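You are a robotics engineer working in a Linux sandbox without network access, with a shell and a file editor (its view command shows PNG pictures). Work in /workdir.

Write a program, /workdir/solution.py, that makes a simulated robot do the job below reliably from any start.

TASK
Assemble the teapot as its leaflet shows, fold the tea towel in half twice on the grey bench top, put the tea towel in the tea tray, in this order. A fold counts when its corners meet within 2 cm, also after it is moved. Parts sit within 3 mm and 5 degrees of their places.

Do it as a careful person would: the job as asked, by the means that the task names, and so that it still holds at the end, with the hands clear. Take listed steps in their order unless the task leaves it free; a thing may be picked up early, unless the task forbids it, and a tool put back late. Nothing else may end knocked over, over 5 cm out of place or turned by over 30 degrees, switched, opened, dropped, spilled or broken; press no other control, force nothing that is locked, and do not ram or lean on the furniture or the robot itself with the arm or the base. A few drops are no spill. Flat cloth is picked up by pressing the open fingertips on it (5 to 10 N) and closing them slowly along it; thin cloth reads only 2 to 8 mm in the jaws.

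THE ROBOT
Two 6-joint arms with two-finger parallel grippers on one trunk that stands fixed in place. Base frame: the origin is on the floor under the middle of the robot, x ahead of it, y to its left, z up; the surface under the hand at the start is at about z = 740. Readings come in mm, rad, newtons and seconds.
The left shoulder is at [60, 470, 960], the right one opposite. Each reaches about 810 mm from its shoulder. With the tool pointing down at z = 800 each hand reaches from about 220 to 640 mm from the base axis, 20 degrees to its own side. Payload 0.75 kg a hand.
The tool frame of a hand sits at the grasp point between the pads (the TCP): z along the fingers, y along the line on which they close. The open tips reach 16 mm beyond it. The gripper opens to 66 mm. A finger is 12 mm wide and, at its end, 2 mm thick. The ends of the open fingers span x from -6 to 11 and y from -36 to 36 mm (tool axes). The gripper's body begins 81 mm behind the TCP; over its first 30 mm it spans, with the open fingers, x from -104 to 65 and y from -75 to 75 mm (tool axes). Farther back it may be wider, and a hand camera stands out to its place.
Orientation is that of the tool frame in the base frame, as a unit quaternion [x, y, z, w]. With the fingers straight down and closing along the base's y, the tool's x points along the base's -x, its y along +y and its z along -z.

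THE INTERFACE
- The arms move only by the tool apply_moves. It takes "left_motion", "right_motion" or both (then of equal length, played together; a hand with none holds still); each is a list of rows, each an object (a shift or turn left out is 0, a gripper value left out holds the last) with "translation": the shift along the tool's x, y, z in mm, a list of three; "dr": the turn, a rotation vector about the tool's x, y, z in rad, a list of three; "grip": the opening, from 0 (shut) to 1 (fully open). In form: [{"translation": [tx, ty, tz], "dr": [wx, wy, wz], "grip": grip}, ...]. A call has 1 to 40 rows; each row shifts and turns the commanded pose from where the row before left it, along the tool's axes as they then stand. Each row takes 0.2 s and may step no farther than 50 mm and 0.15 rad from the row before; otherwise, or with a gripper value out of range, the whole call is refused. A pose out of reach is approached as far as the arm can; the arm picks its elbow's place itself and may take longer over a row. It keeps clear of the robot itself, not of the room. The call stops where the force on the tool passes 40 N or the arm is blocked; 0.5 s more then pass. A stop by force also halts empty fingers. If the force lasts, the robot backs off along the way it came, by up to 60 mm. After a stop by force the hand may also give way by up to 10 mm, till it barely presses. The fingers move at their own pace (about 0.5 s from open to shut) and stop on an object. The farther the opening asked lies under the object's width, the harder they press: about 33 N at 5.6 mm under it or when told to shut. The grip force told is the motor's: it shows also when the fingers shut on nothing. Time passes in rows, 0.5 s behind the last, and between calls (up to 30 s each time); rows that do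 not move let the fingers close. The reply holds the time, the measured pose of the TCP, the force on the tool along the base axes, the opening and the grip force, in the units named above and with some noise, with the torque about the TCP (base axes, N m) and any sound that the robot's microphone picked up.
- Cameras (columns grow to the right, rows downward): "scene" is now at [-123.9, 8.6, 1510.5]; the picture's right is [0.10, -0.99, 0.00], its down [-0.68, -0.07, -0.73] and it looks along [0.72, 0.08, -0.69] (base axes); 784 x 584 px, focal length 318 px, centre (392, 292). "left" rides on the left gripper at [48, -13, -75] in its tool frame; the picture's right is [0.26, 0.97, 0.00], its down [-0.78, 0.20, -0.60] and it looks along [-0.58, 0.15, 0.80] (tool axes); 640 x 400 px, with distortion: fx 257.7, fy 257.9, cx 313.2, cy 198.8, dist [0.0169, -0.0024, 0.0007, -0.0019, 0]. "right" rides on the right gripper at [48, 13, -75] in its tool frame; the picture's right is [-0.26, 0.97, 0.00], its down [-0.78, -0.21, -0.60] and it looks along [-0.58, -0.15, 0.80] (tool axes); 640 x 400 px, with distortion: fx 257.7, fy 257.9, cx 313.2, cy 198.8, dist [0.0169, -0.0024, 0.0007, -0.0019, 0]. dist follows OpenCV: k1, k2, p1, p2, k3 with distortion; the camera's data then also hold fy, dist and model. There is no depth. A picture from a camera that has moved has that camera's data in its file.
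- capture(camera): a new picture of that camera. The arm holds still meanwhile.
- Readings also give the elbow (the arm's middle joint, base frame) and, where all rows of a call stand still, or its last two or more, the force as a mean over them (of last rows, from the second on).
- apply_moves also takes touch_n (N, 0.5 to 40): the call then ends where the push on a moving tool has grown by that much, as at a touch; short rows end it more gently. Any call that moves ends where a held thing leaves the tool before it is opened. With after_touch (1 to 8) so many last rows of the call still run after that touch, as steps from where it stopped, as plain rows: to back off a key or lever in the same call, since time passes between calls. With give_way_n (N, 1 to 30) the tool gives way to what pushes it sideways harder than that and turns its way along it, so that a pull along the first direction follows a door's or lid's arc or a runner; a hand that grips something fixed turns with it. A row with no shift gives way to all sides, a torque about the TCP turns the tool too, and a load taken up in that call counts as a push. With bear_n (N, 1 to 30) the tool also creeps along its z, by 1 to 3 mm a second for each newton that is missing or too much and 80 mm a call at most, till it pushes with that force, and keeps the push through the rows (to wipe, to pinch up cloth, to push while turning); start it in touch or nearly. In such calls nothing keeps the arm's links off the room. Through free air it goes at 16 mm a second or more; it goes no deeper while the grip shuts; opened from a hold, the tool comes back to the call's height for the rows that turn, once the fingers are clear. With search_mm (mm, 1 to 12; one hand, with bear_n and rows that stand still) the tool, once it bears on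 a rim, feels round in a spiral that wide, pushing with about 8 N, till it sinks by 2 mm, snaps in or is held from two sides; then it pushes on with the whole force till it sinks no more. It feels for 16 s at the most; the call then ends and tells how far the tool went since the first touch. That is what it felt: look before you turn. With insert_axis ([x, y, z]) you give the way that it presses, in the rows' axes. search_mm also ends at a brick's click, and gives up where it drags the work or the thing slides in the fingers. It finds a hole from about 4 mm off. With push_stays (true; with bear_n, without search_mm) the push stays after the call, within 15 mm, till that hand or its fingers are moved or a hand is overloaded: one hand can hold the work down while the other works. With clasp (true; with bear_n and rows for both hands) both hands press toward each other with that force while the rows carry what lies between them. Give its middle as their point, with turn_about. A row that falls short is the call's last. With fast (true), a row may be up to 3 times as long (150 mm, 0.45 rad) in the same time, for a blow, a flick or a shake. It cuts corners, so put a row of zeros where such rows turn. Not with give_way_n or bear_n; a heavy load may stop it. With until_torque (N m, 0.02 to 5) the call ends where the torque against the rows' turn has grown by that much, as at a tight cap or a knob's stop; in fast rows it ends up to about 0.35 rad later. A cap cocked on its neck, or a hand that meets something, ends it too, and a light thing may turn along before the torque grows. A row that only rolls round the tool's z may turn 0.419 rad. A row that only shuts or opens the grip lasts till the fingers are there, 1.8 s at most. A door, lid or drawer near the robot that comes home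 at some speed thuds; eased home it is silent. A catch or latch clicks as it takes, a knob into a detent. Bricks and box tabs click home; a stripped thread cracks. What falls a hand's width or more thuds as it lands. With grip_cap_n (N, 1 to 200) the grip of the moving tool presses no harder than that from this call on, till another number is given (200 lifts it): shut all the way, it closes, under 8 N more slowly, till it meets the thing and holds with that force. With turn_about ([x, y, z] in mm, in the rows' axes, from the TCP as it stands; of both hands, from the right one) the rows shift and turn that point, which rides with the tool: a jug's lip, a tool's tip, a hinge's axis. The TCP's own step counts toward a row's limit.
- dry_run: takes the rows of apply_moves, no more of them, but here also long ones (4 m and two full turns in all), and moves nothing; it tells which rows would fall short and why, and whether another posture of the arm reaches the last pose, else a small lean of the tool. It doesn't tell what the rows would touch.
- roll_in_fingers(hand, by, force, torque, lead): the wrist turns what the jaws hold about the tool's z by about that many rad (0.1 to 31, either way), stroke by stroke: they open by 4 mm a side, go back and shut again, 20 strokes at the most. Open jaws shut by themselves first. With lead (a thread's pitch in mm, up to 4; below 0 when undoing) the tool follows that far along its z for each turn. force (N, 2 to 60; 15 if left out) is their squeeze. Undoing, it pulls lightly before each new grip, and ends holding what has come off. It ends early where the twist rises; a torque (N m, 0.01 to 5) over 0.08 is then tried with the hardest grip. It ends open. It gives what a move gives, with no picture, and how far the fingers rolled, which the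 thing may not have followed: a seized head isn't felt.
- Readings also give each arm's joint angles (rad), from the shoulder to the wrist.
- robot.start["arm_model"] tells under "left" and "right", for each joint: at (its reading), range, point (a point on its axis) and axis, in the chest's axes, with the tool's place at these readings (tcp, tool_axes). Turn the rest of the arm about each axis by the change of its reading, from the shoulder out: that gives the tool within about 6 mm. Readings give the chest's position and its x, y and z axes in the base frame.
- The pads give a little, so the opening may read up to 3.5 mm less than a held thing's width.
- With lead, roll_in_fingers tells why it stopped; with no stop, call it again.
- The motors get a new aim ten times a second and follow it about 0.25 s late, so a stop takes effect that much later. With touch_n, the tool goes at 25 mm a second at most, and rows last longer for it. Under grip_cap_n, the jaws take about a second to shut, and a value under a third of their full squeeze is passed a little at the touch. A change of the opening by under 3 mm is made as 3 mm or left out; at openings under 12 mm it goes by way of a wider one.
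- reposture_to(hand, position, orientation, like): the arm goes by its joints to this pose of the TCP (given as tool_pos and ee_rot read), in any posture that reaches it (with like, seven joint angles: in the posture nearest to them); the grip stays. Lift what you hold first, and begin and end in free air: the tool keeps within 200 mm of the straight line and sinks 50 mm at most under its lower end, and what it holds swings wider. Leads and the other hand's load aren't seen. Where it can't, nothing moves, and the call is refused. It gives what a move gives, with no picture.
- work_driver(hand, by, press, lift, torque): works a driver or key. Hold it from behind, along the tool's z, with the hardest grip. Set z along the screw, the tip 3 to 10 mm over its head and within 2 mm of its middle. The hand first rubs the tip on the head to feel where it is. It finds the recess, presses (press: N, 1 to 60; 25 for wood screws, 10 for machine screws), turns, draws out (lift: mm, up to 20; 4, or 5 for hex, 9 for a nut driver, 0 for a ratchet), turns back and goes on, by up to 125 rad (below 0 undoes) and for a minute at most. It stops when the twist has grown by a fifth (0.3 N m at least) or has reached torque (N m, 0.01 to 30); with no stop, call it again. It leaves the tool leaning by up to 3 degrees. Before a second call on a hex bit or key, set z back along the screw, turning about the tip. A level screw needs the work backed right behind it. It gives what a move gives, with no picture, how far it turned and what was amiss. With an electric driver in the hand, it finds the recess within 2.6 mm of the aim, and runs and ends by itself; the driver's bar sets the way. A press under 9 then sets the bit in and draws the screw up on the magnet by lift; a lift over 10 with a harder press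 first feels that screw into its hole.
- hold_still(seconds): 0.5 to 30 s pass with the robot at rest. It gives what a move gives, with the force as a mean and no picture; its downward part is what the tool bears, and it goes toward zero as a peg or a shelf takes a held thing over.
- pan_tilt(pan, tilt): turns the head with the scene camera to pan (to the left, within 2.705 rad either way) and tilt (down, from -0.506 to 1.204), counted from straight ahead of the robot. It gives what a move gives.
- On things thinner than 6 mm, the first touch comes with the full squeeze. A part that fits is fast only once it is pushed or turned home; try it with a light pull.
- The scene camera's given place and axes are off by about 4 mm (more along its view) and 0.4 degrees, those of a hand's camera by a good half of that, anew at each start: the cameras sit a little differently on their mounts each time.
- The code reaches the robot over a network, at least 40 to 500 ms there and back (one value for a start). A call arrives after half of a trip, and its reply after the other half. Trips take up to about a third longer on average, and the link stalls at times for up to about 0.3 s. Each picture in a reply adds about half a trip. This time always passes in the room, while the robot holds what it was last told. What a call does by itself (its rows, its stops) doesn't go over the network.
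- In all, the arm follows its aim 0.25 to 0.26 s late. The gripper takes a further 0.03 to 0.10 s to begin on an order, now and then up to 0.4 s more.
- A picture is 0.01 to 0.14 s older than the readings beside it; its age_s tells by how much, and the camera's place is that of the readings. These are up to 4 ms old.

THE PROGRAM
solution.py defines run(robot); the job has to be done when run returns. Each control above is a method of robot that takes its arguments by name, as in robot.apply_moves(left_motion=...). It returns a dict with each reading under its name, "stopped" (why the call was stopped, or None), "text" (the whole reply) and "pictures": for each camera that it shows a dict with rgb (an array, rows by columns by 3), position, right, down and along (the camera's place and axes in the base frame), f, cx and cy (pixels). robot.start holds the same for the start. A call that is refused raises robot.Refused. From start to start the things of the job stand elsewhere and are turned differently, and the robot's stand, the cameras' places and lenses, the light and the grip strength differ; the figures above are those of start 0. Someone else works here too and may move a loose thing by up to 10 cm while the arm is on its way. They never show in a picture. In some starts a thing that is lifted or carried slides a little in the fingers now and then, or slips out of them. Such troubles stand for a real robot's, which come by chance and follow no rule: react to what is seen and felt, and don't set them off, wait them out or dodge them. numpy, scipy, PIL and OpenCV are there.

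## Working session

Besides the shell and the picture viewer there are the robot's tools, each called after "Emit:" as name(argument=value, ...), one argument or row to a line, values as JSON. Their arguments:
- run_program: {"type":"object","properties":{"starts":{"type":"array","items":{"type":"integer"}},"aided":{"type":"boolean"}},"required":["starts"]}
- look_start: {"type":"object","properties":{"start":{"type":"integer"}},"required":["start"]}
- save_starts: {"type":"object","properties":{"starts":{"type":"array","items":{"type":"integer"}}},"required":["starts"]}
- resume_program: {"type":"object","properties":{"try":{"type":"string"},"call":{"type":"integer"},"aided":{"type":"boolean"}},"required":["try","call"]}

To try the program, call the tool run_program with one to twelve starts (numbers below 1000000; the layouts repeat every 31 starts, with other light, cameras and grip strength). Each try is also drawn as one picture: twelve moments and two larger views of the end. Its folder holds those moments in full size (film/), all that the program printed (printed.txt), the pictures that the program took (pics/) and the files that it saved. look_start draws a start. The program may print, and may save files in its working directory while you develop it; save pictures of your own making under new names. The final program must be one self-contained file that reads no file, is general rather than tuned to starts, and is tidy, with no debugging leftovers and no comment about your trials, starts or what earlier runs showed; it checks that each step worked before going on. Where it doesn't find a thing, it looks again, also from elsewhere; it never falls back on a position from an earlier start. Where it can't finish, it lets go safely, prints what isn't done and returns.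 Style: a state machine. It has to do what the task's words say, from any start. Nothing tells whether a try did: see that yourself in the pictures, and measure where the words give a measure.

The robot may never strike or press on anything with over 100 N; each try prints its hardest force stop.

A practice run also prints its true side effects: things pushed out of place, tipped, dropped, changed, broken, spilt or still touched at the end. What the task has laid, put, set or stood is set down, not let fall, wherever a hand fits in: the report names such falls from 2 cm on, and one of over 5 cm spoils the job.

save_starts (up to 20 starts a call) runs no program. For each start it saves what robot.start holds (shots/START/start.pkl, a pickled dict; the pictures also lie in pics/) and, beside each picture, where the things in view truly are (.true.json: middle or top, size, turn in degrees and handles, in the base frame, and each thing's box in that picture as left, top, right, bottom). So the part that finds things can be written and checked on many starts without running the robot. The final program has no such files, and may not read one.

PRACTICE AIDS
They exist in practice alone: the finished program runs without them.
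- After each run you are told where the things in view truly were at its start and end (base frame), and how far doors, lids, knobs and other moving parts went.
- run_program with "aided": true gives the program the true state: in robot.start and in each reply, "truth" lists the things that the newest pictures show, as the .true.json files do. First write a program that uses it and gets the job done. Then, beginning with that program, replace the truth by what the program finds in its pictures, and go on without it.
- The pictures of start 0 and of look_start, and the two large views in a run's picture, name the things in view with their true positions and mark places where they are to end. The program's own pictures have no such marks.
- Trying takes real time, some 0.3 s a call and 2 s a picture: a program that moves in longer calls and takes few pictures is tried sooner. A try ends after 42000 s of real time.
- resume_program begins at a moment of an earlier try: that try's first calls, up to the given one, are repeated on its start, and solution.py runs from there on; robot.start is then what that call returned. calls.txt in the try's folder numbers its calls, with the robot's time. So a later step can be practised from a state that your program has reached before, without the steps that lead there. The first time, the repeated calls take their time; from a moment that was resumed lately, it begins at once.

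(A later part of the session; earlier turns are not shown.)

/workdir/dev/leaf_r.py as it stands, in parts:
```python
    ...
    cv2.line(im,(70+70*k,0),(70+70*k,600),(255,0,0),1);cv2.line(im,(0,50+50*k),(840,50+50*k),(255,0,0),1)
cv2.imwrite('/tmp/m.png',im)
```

```bash
cd /workdir && sed -n 1621,2000p solution.py
```

```text
def find_middle(view, cloth, along, reach=30):
    """A point midway between the long edges, going by those of them that show at this end."""
    steps, shifts = np.mgrid[0:110:2, -reach - 2:reach + 3].transpose(1, 2, 0), []
    for across in (1, -1):
        inward = np.array([-along * cloth.along, -across * cloth.across])
        red = redness(view, cloth.corner(along, across) + UP + steps @ inward)
        rise = np.mean(np.maximum(red[:, 4:], 0) * np.maximum(-red[:, :-4], 0), axis=0)
        if rise.max() > 0.05:
            shifts.append((np.convolve(rise, np.ones(5), "same").argmax() - reach) * inward[1])
    if not shifts:
        raise StepFailed("the edges of the tea towel are not where they should be")
    return cloth.middle + np.mean(shifts, axis=0)


# ---------------------------------------------------------------- handling the towel

TWO_LAYERS = 2.0    # Jaws shut on two layers of the towel read more than this.


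def holds_cloth(arm):
    return 0.8 < arm.opening < 16


def pressing(point, axes):
    """The pose with the fingertips' lower corners at a point."""
    return tips_at(point + 6 * abs(axes[2, 0]) * UP, axes)


def leeway(arm, poses, opening, obstacles):
    """The least room round the hand in these poses; below zero if one is out of reach."""
    if not all(map(arm.reaches, poses)):
        return -100.0
    return min(room(arm, pose, opening, obstacles) for pose in poses)


def first_ample(options, measure, ample):
    """The first option that measures this much, or else the best of them."""
    best = -np.inf, None
    for option in options:
        value = measure(option)
        if value > best[0]:
            best = value, option
        if value >= ample:
            break
    return best


def glide(cloth, goal, footprints):
    """The places that the cloth passes on its way to the goal, bowed so as to keep clear of things."""
    shift, turn = goal.middle - cloth.middle, wrap(goal.angle - cloth.angle)
    shares = np.linspace(0, 1, int(max(length(shift) / 25, abs(turn) / 0.15)) + 2)

    def way(bow):
        return [Cloth(cloth.middle + shift * t + bow * 4 * t * (1 - t), cloth.angle + turn * t, cloth.size)
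                for t in shares]

    return way(max(np.mgrid[-100:101:20, -100:101:20, 0:1].reshape(3, -1).T, key=lambda bow: sum(
        min(place.clearance(footprints), 20) for place in way(bow)) - length(bow) / 10))


class Handwork:
    """Pressing, sliding and pinching cloth."""

    GAP, SPREAD = 48, 56    # the jaws' opening before a pinch, and while sliding

    def __init__(self, worker):
        self.worker, self.bench = worker, worker.bench

    def easiest(self, arm, choices):
        """The first of these sets of poses that leaves the elbow well bent and the hand free, or else the best."""
        obstacles = self.bench.obstacles()
        return first_ample(choices, lambda poses: min(
            min(arm.inverse(pose)[2] / DEG - 38, room(arm, pose, self.GAP, obstacles) - 16) for pose in poses), 0)[1]

    def look_at(self, arm, pose, points):
        """A picture from near this pose, taken where the fingers do not hide the points."""
        view, obstacles = self.worker.hand_view(arm), self.bench.obstacles()
        points = np.concatenate([point + SQUARE * [size, size, 0] for point in points for size in (10, 30)])
        ahead = unit(at_height(-pose[1][:, 0], 0))

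        def shown(pose):
            share = view.shows(view.tool[0] + (points - pose[0]) @ pose[1] @ view.tool[1].T).mean()
            return share + min(leeway(arm, [pose], arm.opening, obstacles) / 15 - 1, 0)

        poses = ((pose[0] + far * ahead + high * UP, pose[1]) for high in (0, 40) for far in (0, 25, 50, 75, -25))
        self.worker.travel(arm, first_ample(poses, shown, 1)[1])
        return self.worker.hand_view(arm)

    def press(self, poses):
        self.worker.together({arm: raised(pose, 15) for arm, pose in poses.items()}, step=12)
        self.worker.together({arm: raised(pose, 1.5) for arm, pose in poses.items()}, step=3)
        self.worker.press(list(poses), 7)

    def shut(self, arms, steps, drift=0.0):
        """Close the jaws slowly on the cloth. drift: how much of their travel the hand follows sideways."""
        gap = max(arm.opening for arm in arms)
        shifts = {arm: drift * gap * arm.pose[1][:, 1] for arm in arms}
        with suppress(StepFailed):      # Cloth that buckles between the jaws stops the call as a lost thing would.
            self.worker.stroke(shifts, np.linspace(gap, 0, steps + 1)[1:])
        self.worker.grip(arms, 0, grip_cap_n=200)

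    @staticmethod
    def check_hold(arms):
        if not all(map(holds_cloth, arms)):
            raise StepFailed("the tea towel is not in the fingers")

    def pinch(self, poses, drift=0.0):
        self.press(poses)
        self.shut(list(poses), int(max(arm.opening for arm in poses) / 3.2), drift)
        self.check_hold(poses)

    def let_go(self):
        """Lower any cloth that the hands hold as far as there is room, open them and lift them clear."""
        worker, obstacles = self.worker, self.bench.obstacles()
        arms = [arm for arm in worker.arms if not arm.parked]
        if any(map(holds_cloth, arms)):
            drops = np.arange(0, min(tips_of(arm.pose)[2] for arm in arms) - BENCH - 20, 10)
            drop = max(takewhile(lambda drop: all(leeway(arm, [raised(arm.pose, -drop)], self.GAP, obstacles) > 12
                                                  for arm in arms), drops), default=0)
            worker.together({arm: raised(arm.pose, -drop) for arm in arms}, step=12)
        shut = [arm for arm in arms if arm.opening < 20]
        if shut:
            worker.grip(shut, 20, 32, 44)
        if arms:
            worker.together({arm: raised(arm.pose, 60) for arm in arms}, step=12)

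    def strokes_of(self, arm, places, spots):
        """The ways in which a hand can press on a spot of the cloth and go along with it, longest first."""
        obstacles, halfway = self.bench.obstacles(), places[len(places) // 2]

        def poses(spot, turn):
            lean = 0
            for place in places:
                heading = bearing(halfway.point(*spot) - arm.shoulder) + turn * DEG + place.angle - halfway.angle
                for lean in range(lean, 46, 5):
                    pose = pressing(place.point(*spot), tool_axes(heading, lean * DEG))
                    if arm.reaches(raised(pose, 50)) and leeway(arm, [pose], self.SPREAD, obstacles) > 15:
                        yield pose
                        break
                else:
                    return

        turns = sorted(range(-105, 106, 15), key=abs)
        return sorted((list(poses(spot, turn)) for spot in spots for turn in turns), key=len, reverse=True)

    def strokes(self, cloth, goal):
        """Each hand's poses for sliding the cloth. One hand pulls it; the strip takes both, which keep it taut."""
        left, right = self.worker.arms
        places = glide(cloth, goal, self.bench.footprints())

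        def apart(pair):
            return room(left, pair[0], self.SPREAD, hand_points(pair[1], self.SPREAD)) > 15

        if cloth.size == STRIP:
            spreads = np.linspace(0, 3 + cloth.ridge / 2, len(places))
            near, far = ([place.shifted(sign * spread * place.along) for place, spread in zip(places, spreads)]
                         for sign in (-1, 1))
            pairs = product(self.strokes_of(left, near, [(-150, 0), (-120, 0)])[:20],
                            self.strokes_of(right, far, [(110, 0), (110, -32), (85, -32), (60, -32)])[:12])
            both = first_ample((list(takewhile(apart, zip(*pair))) for pair in pairs), len, len(places))[1]
            strokes = dict(zip((left, right), zip(*both)))
        else:
            lead = np.sign((goal.middle - cloth.middle) @ cloth.along)
            spots = [(spot * lead, 0) for spot in ((130, 90, 50) if cloth.size == FLAT else (0, 30, -30))]
            options = [(arm, self.strokes_of(arm, places, spots)[0]) for arm in (right, left)]
            strokes = dict([max(options, key=lambda option: len(option[1]))])
        if not strokes or min(map(len, strokes.values())) < 2:
            raise StepFailed("no hand can slide the tea towel")
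        return strokes, places[min(map(len, strokes.values())) - 1]

    def slide(self, cloth, goal):
        """Push the cloth toward the goal under the fingertips, as far as one stroke goes; returns where that is."""
        worker = self.worker
        strokes, reached = self.strokes(cloth, goal)
        worker.grip(list(strokes), self.SPREAD)
        for arm, poses in strokes.items():
            worker.travel(arm, raised(poses[0], 45))
        self.press({arm: poses[0] for arm, poses in strokes.items()})
        worker.together(*in_step({arm: [raised(pose, arm.pose[0][2] - poses[0][0][2] - 2) for pose in poses[1:]]
                                  for arm, poses in strokes.items()}), step=10)
        worker.together({arm: raised(arm.pose, 50) for arm in strokes}, step=12)
        return reached


# ---------------------------------------------------------------- folding the towel

class FirstFold(Handwork):
    """Both hands pinch the middles of the short edges, lift the towel so that it hangs doubled, and lay it down."""

    LIFT = 168

    def free_place(self, cloth):
        """Where the open towel should lie: where it is, unless it touches the tray or the teapot."""
        footprints = self.bench.footprints()[len(SIGHT_LINE):]
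        if cloth.clearance(footprints) > 3:
            return cloth
        return max((cloth.shifted(by) for by in product(range(-20, 41, 10), range(-50, 51, 5))),
                   key=lambda place: min(place.clearance(footprints), 22) - length(place.middle - cloth.middle) / 10)

    def grasp(self, arm, cloth):
        """The hand's pose at its end of the towel, leaning or farther in where things stand close."""
        obstacles = self.bench.obstacles()
        leans = (-15, -25, -5, 5, 15) if arm is self.worker.left else (0, -10, 10, -20, 20)
        poses = (pressing(cloth.point(-arm.sign * (FLAT[0] / 2 - inside), 0),
                          tool_axes(cloth.angle + np.pi * (arm.sign < 0), lean * DEG))
                 for inside in (15, 22, 30) for lean in leans)
        gap, pose = first_ample(poses, lambda pose: leeway(arm, [pose, raised(pose, 70), raised(pose, self.LIFT)],
                                                           self.GAP, obstacles), 14)
        if gap < 4:
            raise StepFailed(f"the {arm.side} hand has no room at the tea towel's edge")
        return pose

    def laying(self, cloth, grasps, strip):
        """Each hand's poses for laying down the strip: in the air, trailing its edges, at the crease and beyond it."""
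        turn, back = rot_z(strip.angle - cloth.angle), np.clip(strip.middle[0] - 250, 100, 130)
        way = (-back, self.LIFT), (-back, 138), (-35, 110), (54, 8), (108, 6), (108, 56)
        return {arm: [(strip.point(0, ahead, height) + turn @ (point - cloth.middle), turn @ axes)
                      for ahead, height in way]
                for arm, (point, axes) in grasps.items()}

    def place(self, cloth, grasps):
        obstacles, footprints = self.bench.obstacles(), self.bench.footprints()
        strips = [Cloth(at_height((x, cloth.middle[1] + y), BENCH + CLOTH), angle * DEG, STRIP)
                  for x in range(330, 431, 20) for y in range(-120, 121, 10) for angle in range(-90, -54, 7)]
        strips.sort(key=lambda strip: abs(strip.middle[1]) / 50 + abs(strip.middle[0] - 390) / 20 - strip.angle * 20
                    - min(strip.clearance(footprints), 35))

        def measure(strip):
            return min(strip.clearance(footprints) + 4, *(leeway(arm, poses, 26, obstacles)
                                                          for arm, poses in self.laying(cloth, grasps, strip).items()))

        gap, strip = first_ample(strips, measure, 16)
        if gap < 4:
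            raise StepFailed("there is no room to lay down the tea towel")
        return strip

    def middle_of_end(self, arm, cloth):
        """Halfway between the two corners at this hand's end, as its camera sees them."""
        corners = [(-arm.sign, side) for side in (1, -1)]
        view = self.look_at(arm, raised(self.grasp(arm, cloth), 120), [cloth.corner(*corner) for corner in corners])
        return np.mean([find_corner(view, cloth, *corner).corner(*corner) for corner in corners], axis=0)

    def check_even(self, cloth):
        """See that the jaws have gathered as much of the one half as of the other."""
        gathered = cloth._replace(size=(FLAT[0], FLAT[1] - self.GAP))
        for arm in self.worker.arms:
            middle = find_middle(self.worker.hand_view(arm), gathered, -arm.sign)
            if abs((middle - tips_of(arm.pose)) @ cloth.across) > 8:
                raise StepFailed(f"the {arm.side} hand has not pinched the tea towel at its middle")

    def take(self, cloth, grasps):
        """Pinch both ends. If that goes wrong, the fingers spread out again what they have gathered."""
        worker = self.worker
        worker.together({arm: raised(pose, 60) for arm, pose in grasps.items()}, step=20)
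        try:
            self.pinch(grasps)
            worker.together({arm: raised(pose, 30) for arm, pose in grasps.items()}, step=10)
            self.check_even(cloth)
        except StepFailed:
            if all(arm.opening < self.GAP / 2 for arm in grasps):
                self.press(grasps)
                worker.grip(worker.arms, *np.arange(6, self.GAP + 4, 3.2))
            raise

    def run(self, cloth):
        worker, arms = self.worker, self.worker.arms
        worker.grip(arms, self.GAP, grip_cap_n=200)
        middles = [self.middle_of_end(arm, cloth) for arm in arms]
        cloth = Cloth(np.mean(middles, axis=0), bearing(middles[1] - middles[0]), FLAT)
        grasps = {arm: self.grasp(arm, cloth) for arm in arms}
        strip = self.place(cloth, grasps)
        above, *landing, beyond, clear = in_step(self.laying(cloth, grasps, strip))
        self.take(cloth, grasps)
        worker.together({arm: raised(grasps[arm], self.LIFT) for arm in arms}, step=12)
        self.check_hold(arms)
        worker.together(above, step=15)
        worker.together(*landing, step=12)
        worker.stroke({arm: 10 * strip.across for arm in arms}, [10, 18, 26])
        worker.together(beyond, clear, step=8)
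        return strip


class SecondFold(Handwork):
    """The left hand lifts the near end of the crease, the right one takes both layers under it by their faces,
    and together they draw the strip closer and lay this end on the far one."""

    GAP = 44
    BITE = np.array([41, 39])   # how far in from the corners the right jaws should close, along and across the strip
    SPAN = 78                   # the distance between the hands
    # The hands' way over, as holding() takes it: they turn back, look at the far end, and come down on it.
    WAY = (224, 210, -15), (159, 172, -2), (110, 118, -5), (64, 80, -10), (27, 48, -22), (7, 30, -35)
    # The ways of the right fingertips for scooping() and smooth(): along, across and up from the corners.
    SCOOP = (-22, -8, 48), (-36, 40, 45), (-33, 40, 13), (-27, 40, 3.5), (-8, 45, 3), (3, 45, 3), (13, 37, 3)
    STROKE = (-45, 24, 50), (-45, 24, 12), (8, 4, 9), (8, 4, 50)

    def __init__(self, worker):
        super().__init__(worker)
        self.places = None      # where the strip should lie to be taken, and where the folded packet will lie
        self.bite = self.BITE   # as it was seen

    def lifting(self, strip):
        """The left hand's poses: across the crease, with the end lifted like a tent, and let down again."""
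        spot = strip.corner(-1, 1) + 17 * strip.along - 4 * strip.across + UP
        choices = ([pressing(spot, tool_axes(strip.angle, max(lean + 15, 10) * DEG)),
                    tips_at(spot - 38 * strip.across + 72 * UP, tool_axes(strip.angle, lean * DEG, slant * DEG)),
                    tips_at(spot - 10 * strip.across + 33 * UP, tool_axes(strip.angle, lean * DEG, (slant - 10) * DEG))]
                   for lean, slant in ((-15, 30), (-10, 31), (-5, 33), (0, 36), (5, 40)))
        return self.easiest(self.worker.left, choices)

    def scooping(self, strip):
        """The right hand's poses: over the corners, then with its lower finger sliding under the lifted end."""
        def poses(lean):
            axes = tool_axes(strip.angle + np.pi / 2, lean * DEG, 40 * DEG)
            spot = strip.corner(-1, -1) - self.GAP / 2 * axes[:, 1]
            return [tips_at(spot + rot_z(strip.angle) @ point, axes) for point in self.SCOOP]

        return self.easiest(self.worker.right, map(poses, (20, 25, 30)))

    def holding(self, packet, behind, height, slant):
        """Both hands' poses with the held corners so far behind and above those that they are to meet."""
        left, right = self.worker.arms
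        spot = packet.corner(1, -1) + rot_z(packet.angle) @ [17 - self.bite[0] - behind, self.bite[1] + 5, height]
        lefts = ([tips_at(spot + self.SPAN * packet.across + 8 * UP, tool_axes(packet.angle, lean * DEG, tilt * DEG))]
                 for tilt in (48, 41) for lean in range(-5, 31, 5))
        # The more the right hand leans, the lower the corners hang from it.
        rights = ([tips_at(spot + more / 2 * UP, tool_axes(packet.angle + np.pi / 2, (20 + more) * DEG, slant * DEG))]
                  for more in (0, 5, 10, 15))
        return {left: self.easiest(left, lefts)[0], right: self.easiest(right, rights)[0]}

    def room_at(self, places):
        """The least room that the cloth and the hands have while the fold is made there."""
        (left, right), (strip, packet) = self.worker.arms, places
        obstacles, footprints = self.bench.obstacles(), self.bench.footprints()
        way = [self.holding(packet, *point) for point in self.WAY]
        lefts = [*self.lifting(strip.shifted((0, -12))), *(poses[left] for poses in way), withdrawn(way[-1][left], 40)]
        way.append(self.holding(packet, -35, 30, -35))
        rights = self.scooping(strip.shifted((0, 15))) + [poses[right] for poses in way]
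        return min(leeway(left, lefts, self.GAP, obstacles) - 8, leeway(right, rights, self.GAP, obstacles),
                   *(cloth.clearance(footprints) + 8 for cloth in places))

    def possible_places(self):
        """Places for the strip and the packet that touch nothing, the handiest first."""
        footprints, pairs = self.bench.footprints(), []
        for angle, x, y, near in product(range(-55, 11, 5), (370, 390, 410), range(-100, 121, 10), (350, 330)):
            packet = Cloth(at_height((x, y), BENCH + CLOTH), angle * DEG, PACKET)
            strip = packet._replace(size=STRIP)
            strip = strip.shifted(strip.along * (near - strip.corner(-1, -1)[0]) / strip.along[0])
            free = min(strip.clearance(footprints), packet.clearance(footprints), 30)
            if free > 5:
                pairs.append((abs(angle + 33) / 5 + abs(y) / 20 + abs(x - 400) / 20 - near / 5 - free, strip, packet))
        return [pair[1:] for pair in sorted(pairs, key=lambda pair: pair[0])]

    def place(self):
        """Where the strip should lie. A place once chosen is kept for as long as it leaves room."""
        if self.places is None or self.room_at(self.places) < 7:
            gap, self.places = first_ample(self.possible_places(), self.room_at, 13)
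            if gap < 4:
                raise StepFailed("there is no room for the second fold")
        return self.places[0]

    def take(self, strip):
        worker, (left, right) = self.worker, self.worker.arms
        if min(arm.inverse(pose)[2] for arm, poses in ((left, self.lifting(strip)), (right, self.scooping(strip)))
               for pose in poses) < 20 * DEG:
            raise StepFailed("the end of the tea towel is out of reach")
        worker.grip(worker.arms, self.GAP, grip_cap_n=200)
        view = self.look_at(left, raised(self.lifting(strip)[0], 70), [strip.corner(-1, 1)])
        strip = find_corner(view, strip, -1, 1, height=7)
        grasp, tent, lowered = self.lifting(strip)
        worker.move(left, raised(grasp, 35), step=15)
        self.pinch({left: grasp})
        worker.move(left, raised(grasp, 8), tent, step=8)
        for aside in (0, 4, 8):
            worker.settle(left, raised(tent, aside / 2), tolerance=3, step=8)
            self.check_hold([left])
            way = self.scooping(strip.shifted(aside * strip.across))
            worker.travel(right, way[0])
            view = worker.hand_view(right)
            worker.move(right, *way[1:], step=5)
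```

```bash
cd /workdir && sed -n 2001,2280p solution.py
```

```text
            self.bite = self.BITE
            with suppress(StepFailed):
                corner = find_corner(view, strip, -1, -1, height=4, least=0.5).corner(-1, -1)
                seen = ((tips_of(right.pose) - corner) @ rot_z(strip.angle))[:2]
                self.bite = self.BITE + (seen - self.BITE) * (0.3, 0.6)     # A view at so flat an angle is uncertain.
            worker.move(left, lowered, step=8)
            self.shut([right], 8, drift=0.5)
            if right.opening > TWO_LAYERS:
                return
            worker.stroke({right: -self.GAP / 2 * right.pose[1][:, 1]}, [15, 30, self.GAP])
            worker.move(right, way[2], way[1], step=8)
        raise StepFailed("the right hand does not get both layers")

    def aim_at_far_end(self, packet):
        """The packet in line with the far corner, as the right hand's camera shows it on the way over."""
        origin = packet.corner(1, -1) - 254 * packet.along
        for behind, height, aside in ((159, 172, 0), (125, 135, 15), (125, 135, 35)):
            guess = packet.shifted(-aside * packet.across)
            self.worker.together(self.holding(guess, behind, height, -2), step=10)
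            with suppress(StepFailed):
                view = self.worker.hand_view(self.worker.right)
                corner = find_corner(view, guess, 1, -1, 45, least=0.7).corner(1, -1)
                packet = packet._replace(angle=bearing(corner - origin))
                return packet.shifted(corner - packet.corner(1, -1))
        return packet

    def align(self, packet):
        """Look at the far end from close by, and correct the hands if it has shifted or they have strayed."""
        worker, right = self.worker, self.worker.right
        with suppress(StepFailed):
            seen = find_corner(worker.hand_view(right), packet, 1, -1, 12, least=0.65)
            packet = packet.shifted((seen.middle - packet.middle) @ packet.along * packet.along)
        poses = self.holding(packet, *self.WAY[-1])
        for _ in range(3):
            if length(right.pose[0] - poses[right][0]) > 6:
                worker.together(poses, step=5)
        return packet

    def lay(self):
        worker, (left, right), packet = self.worker, self.worker.arms, self.places[1]
        lifted = {arm: raised(arm.pose, 25) for arm in worker.arms}
        worker.together(lifted, self.holding(packet, *self.WAY[0]), step=13)
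        self.check_hold(worker.arms)
        packet = self.aim_at_far_end(packet)
        worker.together(*(self.holding(packet, *point) for point in self.WAY[2:]), step=9)
        packet = self.align(packet)
        worker.stroke({left: 10 * left.pose[1][:, 1] + 6 * UP}, [7, 13, 19, 25])
        worker.move(left, withdrawn(left.pose, 40), step=6)
        worker.grip([right], 8)
        worker.move(right, self.holding(packet, -8, 23, -35)[right], step=4, opening=25)
        worker.move(right, self.holding(packet, -35, 23, -33)[right], step=6)
        worker.together({left: raised(left.pose, 50), right: (right.pose[0] + [-25, -45, 40], right.pose[1])})
        self.smooth(packet)
        return packet

    def smooth(self, packet):
        """Pass the fingertips just over the corners, which lays down one that has stayed standing."""
        arm, axes = self.worker.right, tool_axes(packet.angle + np.pi / 2, 20 * DEG, -15 * DEG)
        poses = [pressing(packet.corner(1, -1) + rot_z(packet.angle) @ point, axes) for point in self.STROKE]
        if leeway(arm, poses, 0, self.bench.obstacles()) > 6:
            self.worker.grip([arm], 0)
            self.worker.move(arm, *poses, step=7)


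class Tow(Handwork):
    """The right hand pinches the packet's closed corner, where all layers join, and draws it over the tray's rim."""

    GAP = 36    # Only the corner's tip is taken: a deeper bite would draw the top layer along.
    DIAGONAL = np.arctan2(PACKET[1], -PACKET[0])
    # The hand's way, which swings the trailing packet round: along and across the tray, height and heading.
    WAY = ((64, -35, 30, 85), (70, 94, 30, 92), (44, 130, 30, 105),
           (-8, 126, 28, 127), (-47, 97, 22, 145), (-72, 62, 8, 157))

    @property
    def berth(self):
        """The packet as it lies in the tray, with the closed corner at the far right."""
        tray = self.bench.tray
        return Cloth(at_height(tray.mean(0), TRAY_FLOOR + CLOTH), bearing(tray[0] - tray[1]), PACKET)

    def is_home(self, packet):
        return min(inset(self.bench.tray, packet.corner(*corner)) for corner in SQUARE[:, :2]) > 6

    def holding(self, point, heading):
        """The hand's pose with its jaws at a point and closing along the heading."""
        arm, obstacles = self.worker.right, self.bench.obstacles()
        poses = (pressing(point, tool_axes(heading + np.pi / 2, lean * DEG, -5 * DEG)) for lean in (0, 10, -10, 20, 30))
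        return first_ample(poses, lambda pose: leeway(arm, [raised(pose, 45)], self.GAP, obstacles), 20)

    def place(self):
        """Where the packet should lie beside the tray, with the closed corner pointing at it."""
        berth, footprints = self.berth, self.bench.footprints()
        packet = Cloth(at_height(berth.middle, BENCH + CLOTH), berth.angle + 80 * DEG - self.DIAGONAL, PACKET)
        places = (packet.shifted(berth.point(along, -aside) - packet.corner(-1, 1))
                  for aside in (140, 160, 190) for along in range(50, -80, -10))
        return first_ample(places, lambda place: place.clearance(footprints), 15)[1]

    def run(self, packet):
        worker, arm, berth = self.worker, self.worker.right, self.berth
        heading = packet.angle + self.DIAGONAL
        worker.grip([arm], self.GAP, grip_cap_n=200)
        gap, above = self.holding(packet.corner(-1, 1) + 70 * UP, heading)
        if gap < 4:
            raise StepFailed("the right hand cannot take the folded tea towel")
        packet = find_corner(self.look_at(arm, above, [packet.corner(-1, 1)]), packet, -1, 1, height=8)
        spot = packet.corner(-1, 1) - (self.GAP / 2 - 5) * direction(heading) + UP
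        grasp = self.holding(spot, heading)[1]
        worker.move(arm, raised(grasp, 40), step=15)
        self.pinch({arm: grasp}, drift=0.6)
        worker.shift(arm, 34 * UP, step=10)
        poses = [self.holding(berth.point(*point), berth.angle + turn * DEG)[1] for *point, turn in self.WAY]
        worker.move(arm, *poses[:2], step=10)
        self.check_hold([arm])
        worker.move(arm, *poses[2:], step=10)
        worker.stroke({arm: -10 * arm.pose[1][:, 1]}, arm.opening + np.array([7, 14, 21]))
        worker.shift(arm, 60 * UP, step=8)
        return berth


# ---------------------------------------------------------------- the job

class Job:
    """The state machine. Each state does one step, checks it and returns the next state."""

    STEPS = "assemble the teapot", "fold the tea towel", "fold it again", "put it in the tea tray"
    TRIES = 8           # so many failures without progress end the job
    PATIENCE = 60       # and so do so many states

    def __init__(self, robot):
        self.worker = worker = Worker(robot)
        self.assembly = Assembly(worker)
        self.first_fold, self.second_fold, self.tow = FirstFold(worker), SecondFold(worker), Tow(worker)
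        self.towel = self.goal = None
        self.to_do = list(self.STEPS)
        self.failures = self.slides = self.idle = 0
        self.on_failure = self.survey

    def run(self):
        state = self.survey
        while state:
            self.idle += 1
            if self.idle > self.PATIENCE:
                state = self.give_up
            try:
                state = state()
            except Exception as failure:    # A refused call or a fit that breaks down is a failed step too.
                print(f"{state.__name__}: {failure}")
                state = None if state == self.give_up else self.again(self.on_failure)
        print("Not done: " + "; ".join(self.to_do) if self.to_do else "All done.")

    def again(self, state):
        """The state for another try, as long as tries are left."""
        self.failures += 1
        return state if self.failures < self.TRIES else self.give_up

    def note_progress(self):
        self.failures = self.slides = self.idle = 0

    def reached(self, steps_left):
        """Note that the job has got this far."""
        if steps_left < len(self.to_do):
            del self.to_do[:len(self.to_do) - steps_left]
            self.note_progress()

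    def overview(self):
        return self.worker.overview(max(self.failures - 1, 0))

    def survey(self):
        self.worker.survey(self.failures % 3)
        self.note_progress()
        self.on_failure = self.look_for_parts
        return self.look_for_parts

    def look_for_parts(self):
        assembly = self.assembly
        if assembly.holding():
            assembly.put_back()
        elif assembly.over_seat():
            assembly.release(assembly.seat)
            return self.check_part
        assembly.hold = None
        assembly.look_around(self.overview())
        return self.go_to_part

    def go_to_part(self):
        self.assembly.plan()
        if not self.assembly.approach():
            return self.again(self.go_to_part)
        return self.next_part if self.assembly.check_seat() else self.pick_part

    def pick_part(self):
        self.assembly.pick()
        return self.seat_part if self.assembly.goal is None else self.hand_over

    def hand_over(self):
        self.assembly.set_down()
        return self.go_to_part

    def seat_part(self):
        for radius in (1.5, 3.0):
            self.assembly.carry()
            if self.assembly.insert(radius):
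                return self.check_part
        raise StepFailed(f"the {self.assembly.part.name} does not go into its seat")

    def check_part(self):
        self.assembly.find_part(14)
        return self.next_part if self.assembly.check_seat() else self.again(self.go_to_part)

    def next_part(self):
        self.note_progress()
        if len(self.assembly.built) < len(PARTS):
            return self.go_to_part
        self.reached(3)
        self.on_failure = self.let_go_of_towel
        return self.look_at_towel

    def look_at_towel(self):
        """See what shape the towel is in and where it lies, and choose the step that follows from that."""
        scene = self.overview()
        with suppress(StepFailed):
            self.assembly.find_stack(scene)
        self.towel = towel = find_towel(scene, self.worker.bench, self.towel.angle if self.towel else -np.pi / 2)
        if towel.size == FLAT:
            self.goal, near, step = self.first_fold.free_place(towel), 8, self.fold_once
        elif towel.size == STRIP:
            self.reached(2)
            self.goal, near, step = self.second_fold.place(), 18, self.take_end
        elif towel.middle[2] < TRAY_FLOOR:
            self.reached(1)
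            self.goal, near, step = self.tow.place(), 25, self.put_in_tray
        elif not self.tow.is_home(towel):
            self.goal, near, step = self.tow.berth, 0, self.give_up
        else:
            self.reached(0)
            return self.check_result
        return step if towel.is_near(self.goal, near, near / 2 * DEG) or self.slides >= 4 else self.slide_towel

    def slide_towel(self):
        self.slides += 1
        self.towel = self.tow.slide(self.towel, self.goal)
        return self.look_at_towel

    def fold_once(self):
        self.towel = self.first_fold.run(self.towel)
        return self.look_at_towel

    def take_end(self):
        self.second_fold.take(self.towel)
        return self.fold_again

    def fold_again(self):
        self.towel = self.second_fold.lay()
        return self.look_at_towel

    def put_in_tray(self):
        self.towel = self.tow.run(self.towel)
        return self.look_at_towel

    def check_result(self):
        """See that the folds have come through the move, and that the teapot still stands complete."""
        flaws = ["fold the tea towel so that its corners meet"] if self.towel.splay > 20 else []
        self.to_do, self.on_failure = [self.STEPS[0], *flaws], self.check_result
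        self.assembly.check_complete(self.overview())
        self.to_do = flaws

    def let_go_of_towel(self):
        self.slides = 0
        self.tow.let_go()
        return self.look_at_towel

    def give_up(self):
        if self.assembly.holding():
            self.assembly.put_back()
        if self.towel:
            self.tow.let_go()
        self.worker.park(*self.worker.arms)


def run(robot):
    Job(robot).run()
```

```bash
cd /workdir && ls runs/128_start1094/pics | head -30; python - <<'E'
import cv2,glob,numpy as np
fs=sorted(glob.glob('runs/128_start1094/pics/*.png'))
ims=[]
for f in fs[:6]:
    im=cv2.imread(f);print(f,im.shape,im.mean().round(1),(im.min(2)>250).mean().round(3))
    t=cv2.resize(im,(480,340));cv2.putText(t,f.split('/')[-1],(5,15),0,0.5,(0,0,255),1);ims.append(t)
cv2.imwrite('/tmp/m.png',np.vstack([np.hstack(ims[:3]),np.hstack(ims[3:6])]))
E
```

```text
000_left.json
000_left.png
000_right.json
000_right.png
000_scene.json
000_scene.png
005_scene.json
005_scene.png
008_scene.json
008_scene.png
011_scene.json
011_scene.png
014_scene.json
014_scene.png
017_scene.json
017_scene.png
020_scene.json
020_scene.png
023_scene.json
023_scene.png
026_scene.json
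026_scene.png
runs/128_start1094/pics/000_left.png (400, 640, 3) 96.9 0.0
runs/128_start1094/pics/000_right.png (400, 640, 3) 118.7 0.0
runs/128_start1094/pics/000_scene.png (584, 784, 3) 227.3 0.52
runs/128_start1094/pics/005_scene.png (584, 784, 3) 228.4 0.518
runs/128_start1094/pics/008_scene.png (584, 784, 3) 229.8 0.499
runs/128_start1094/pics/011_scene.png (584, 784, 3) 229.6 0.53
```

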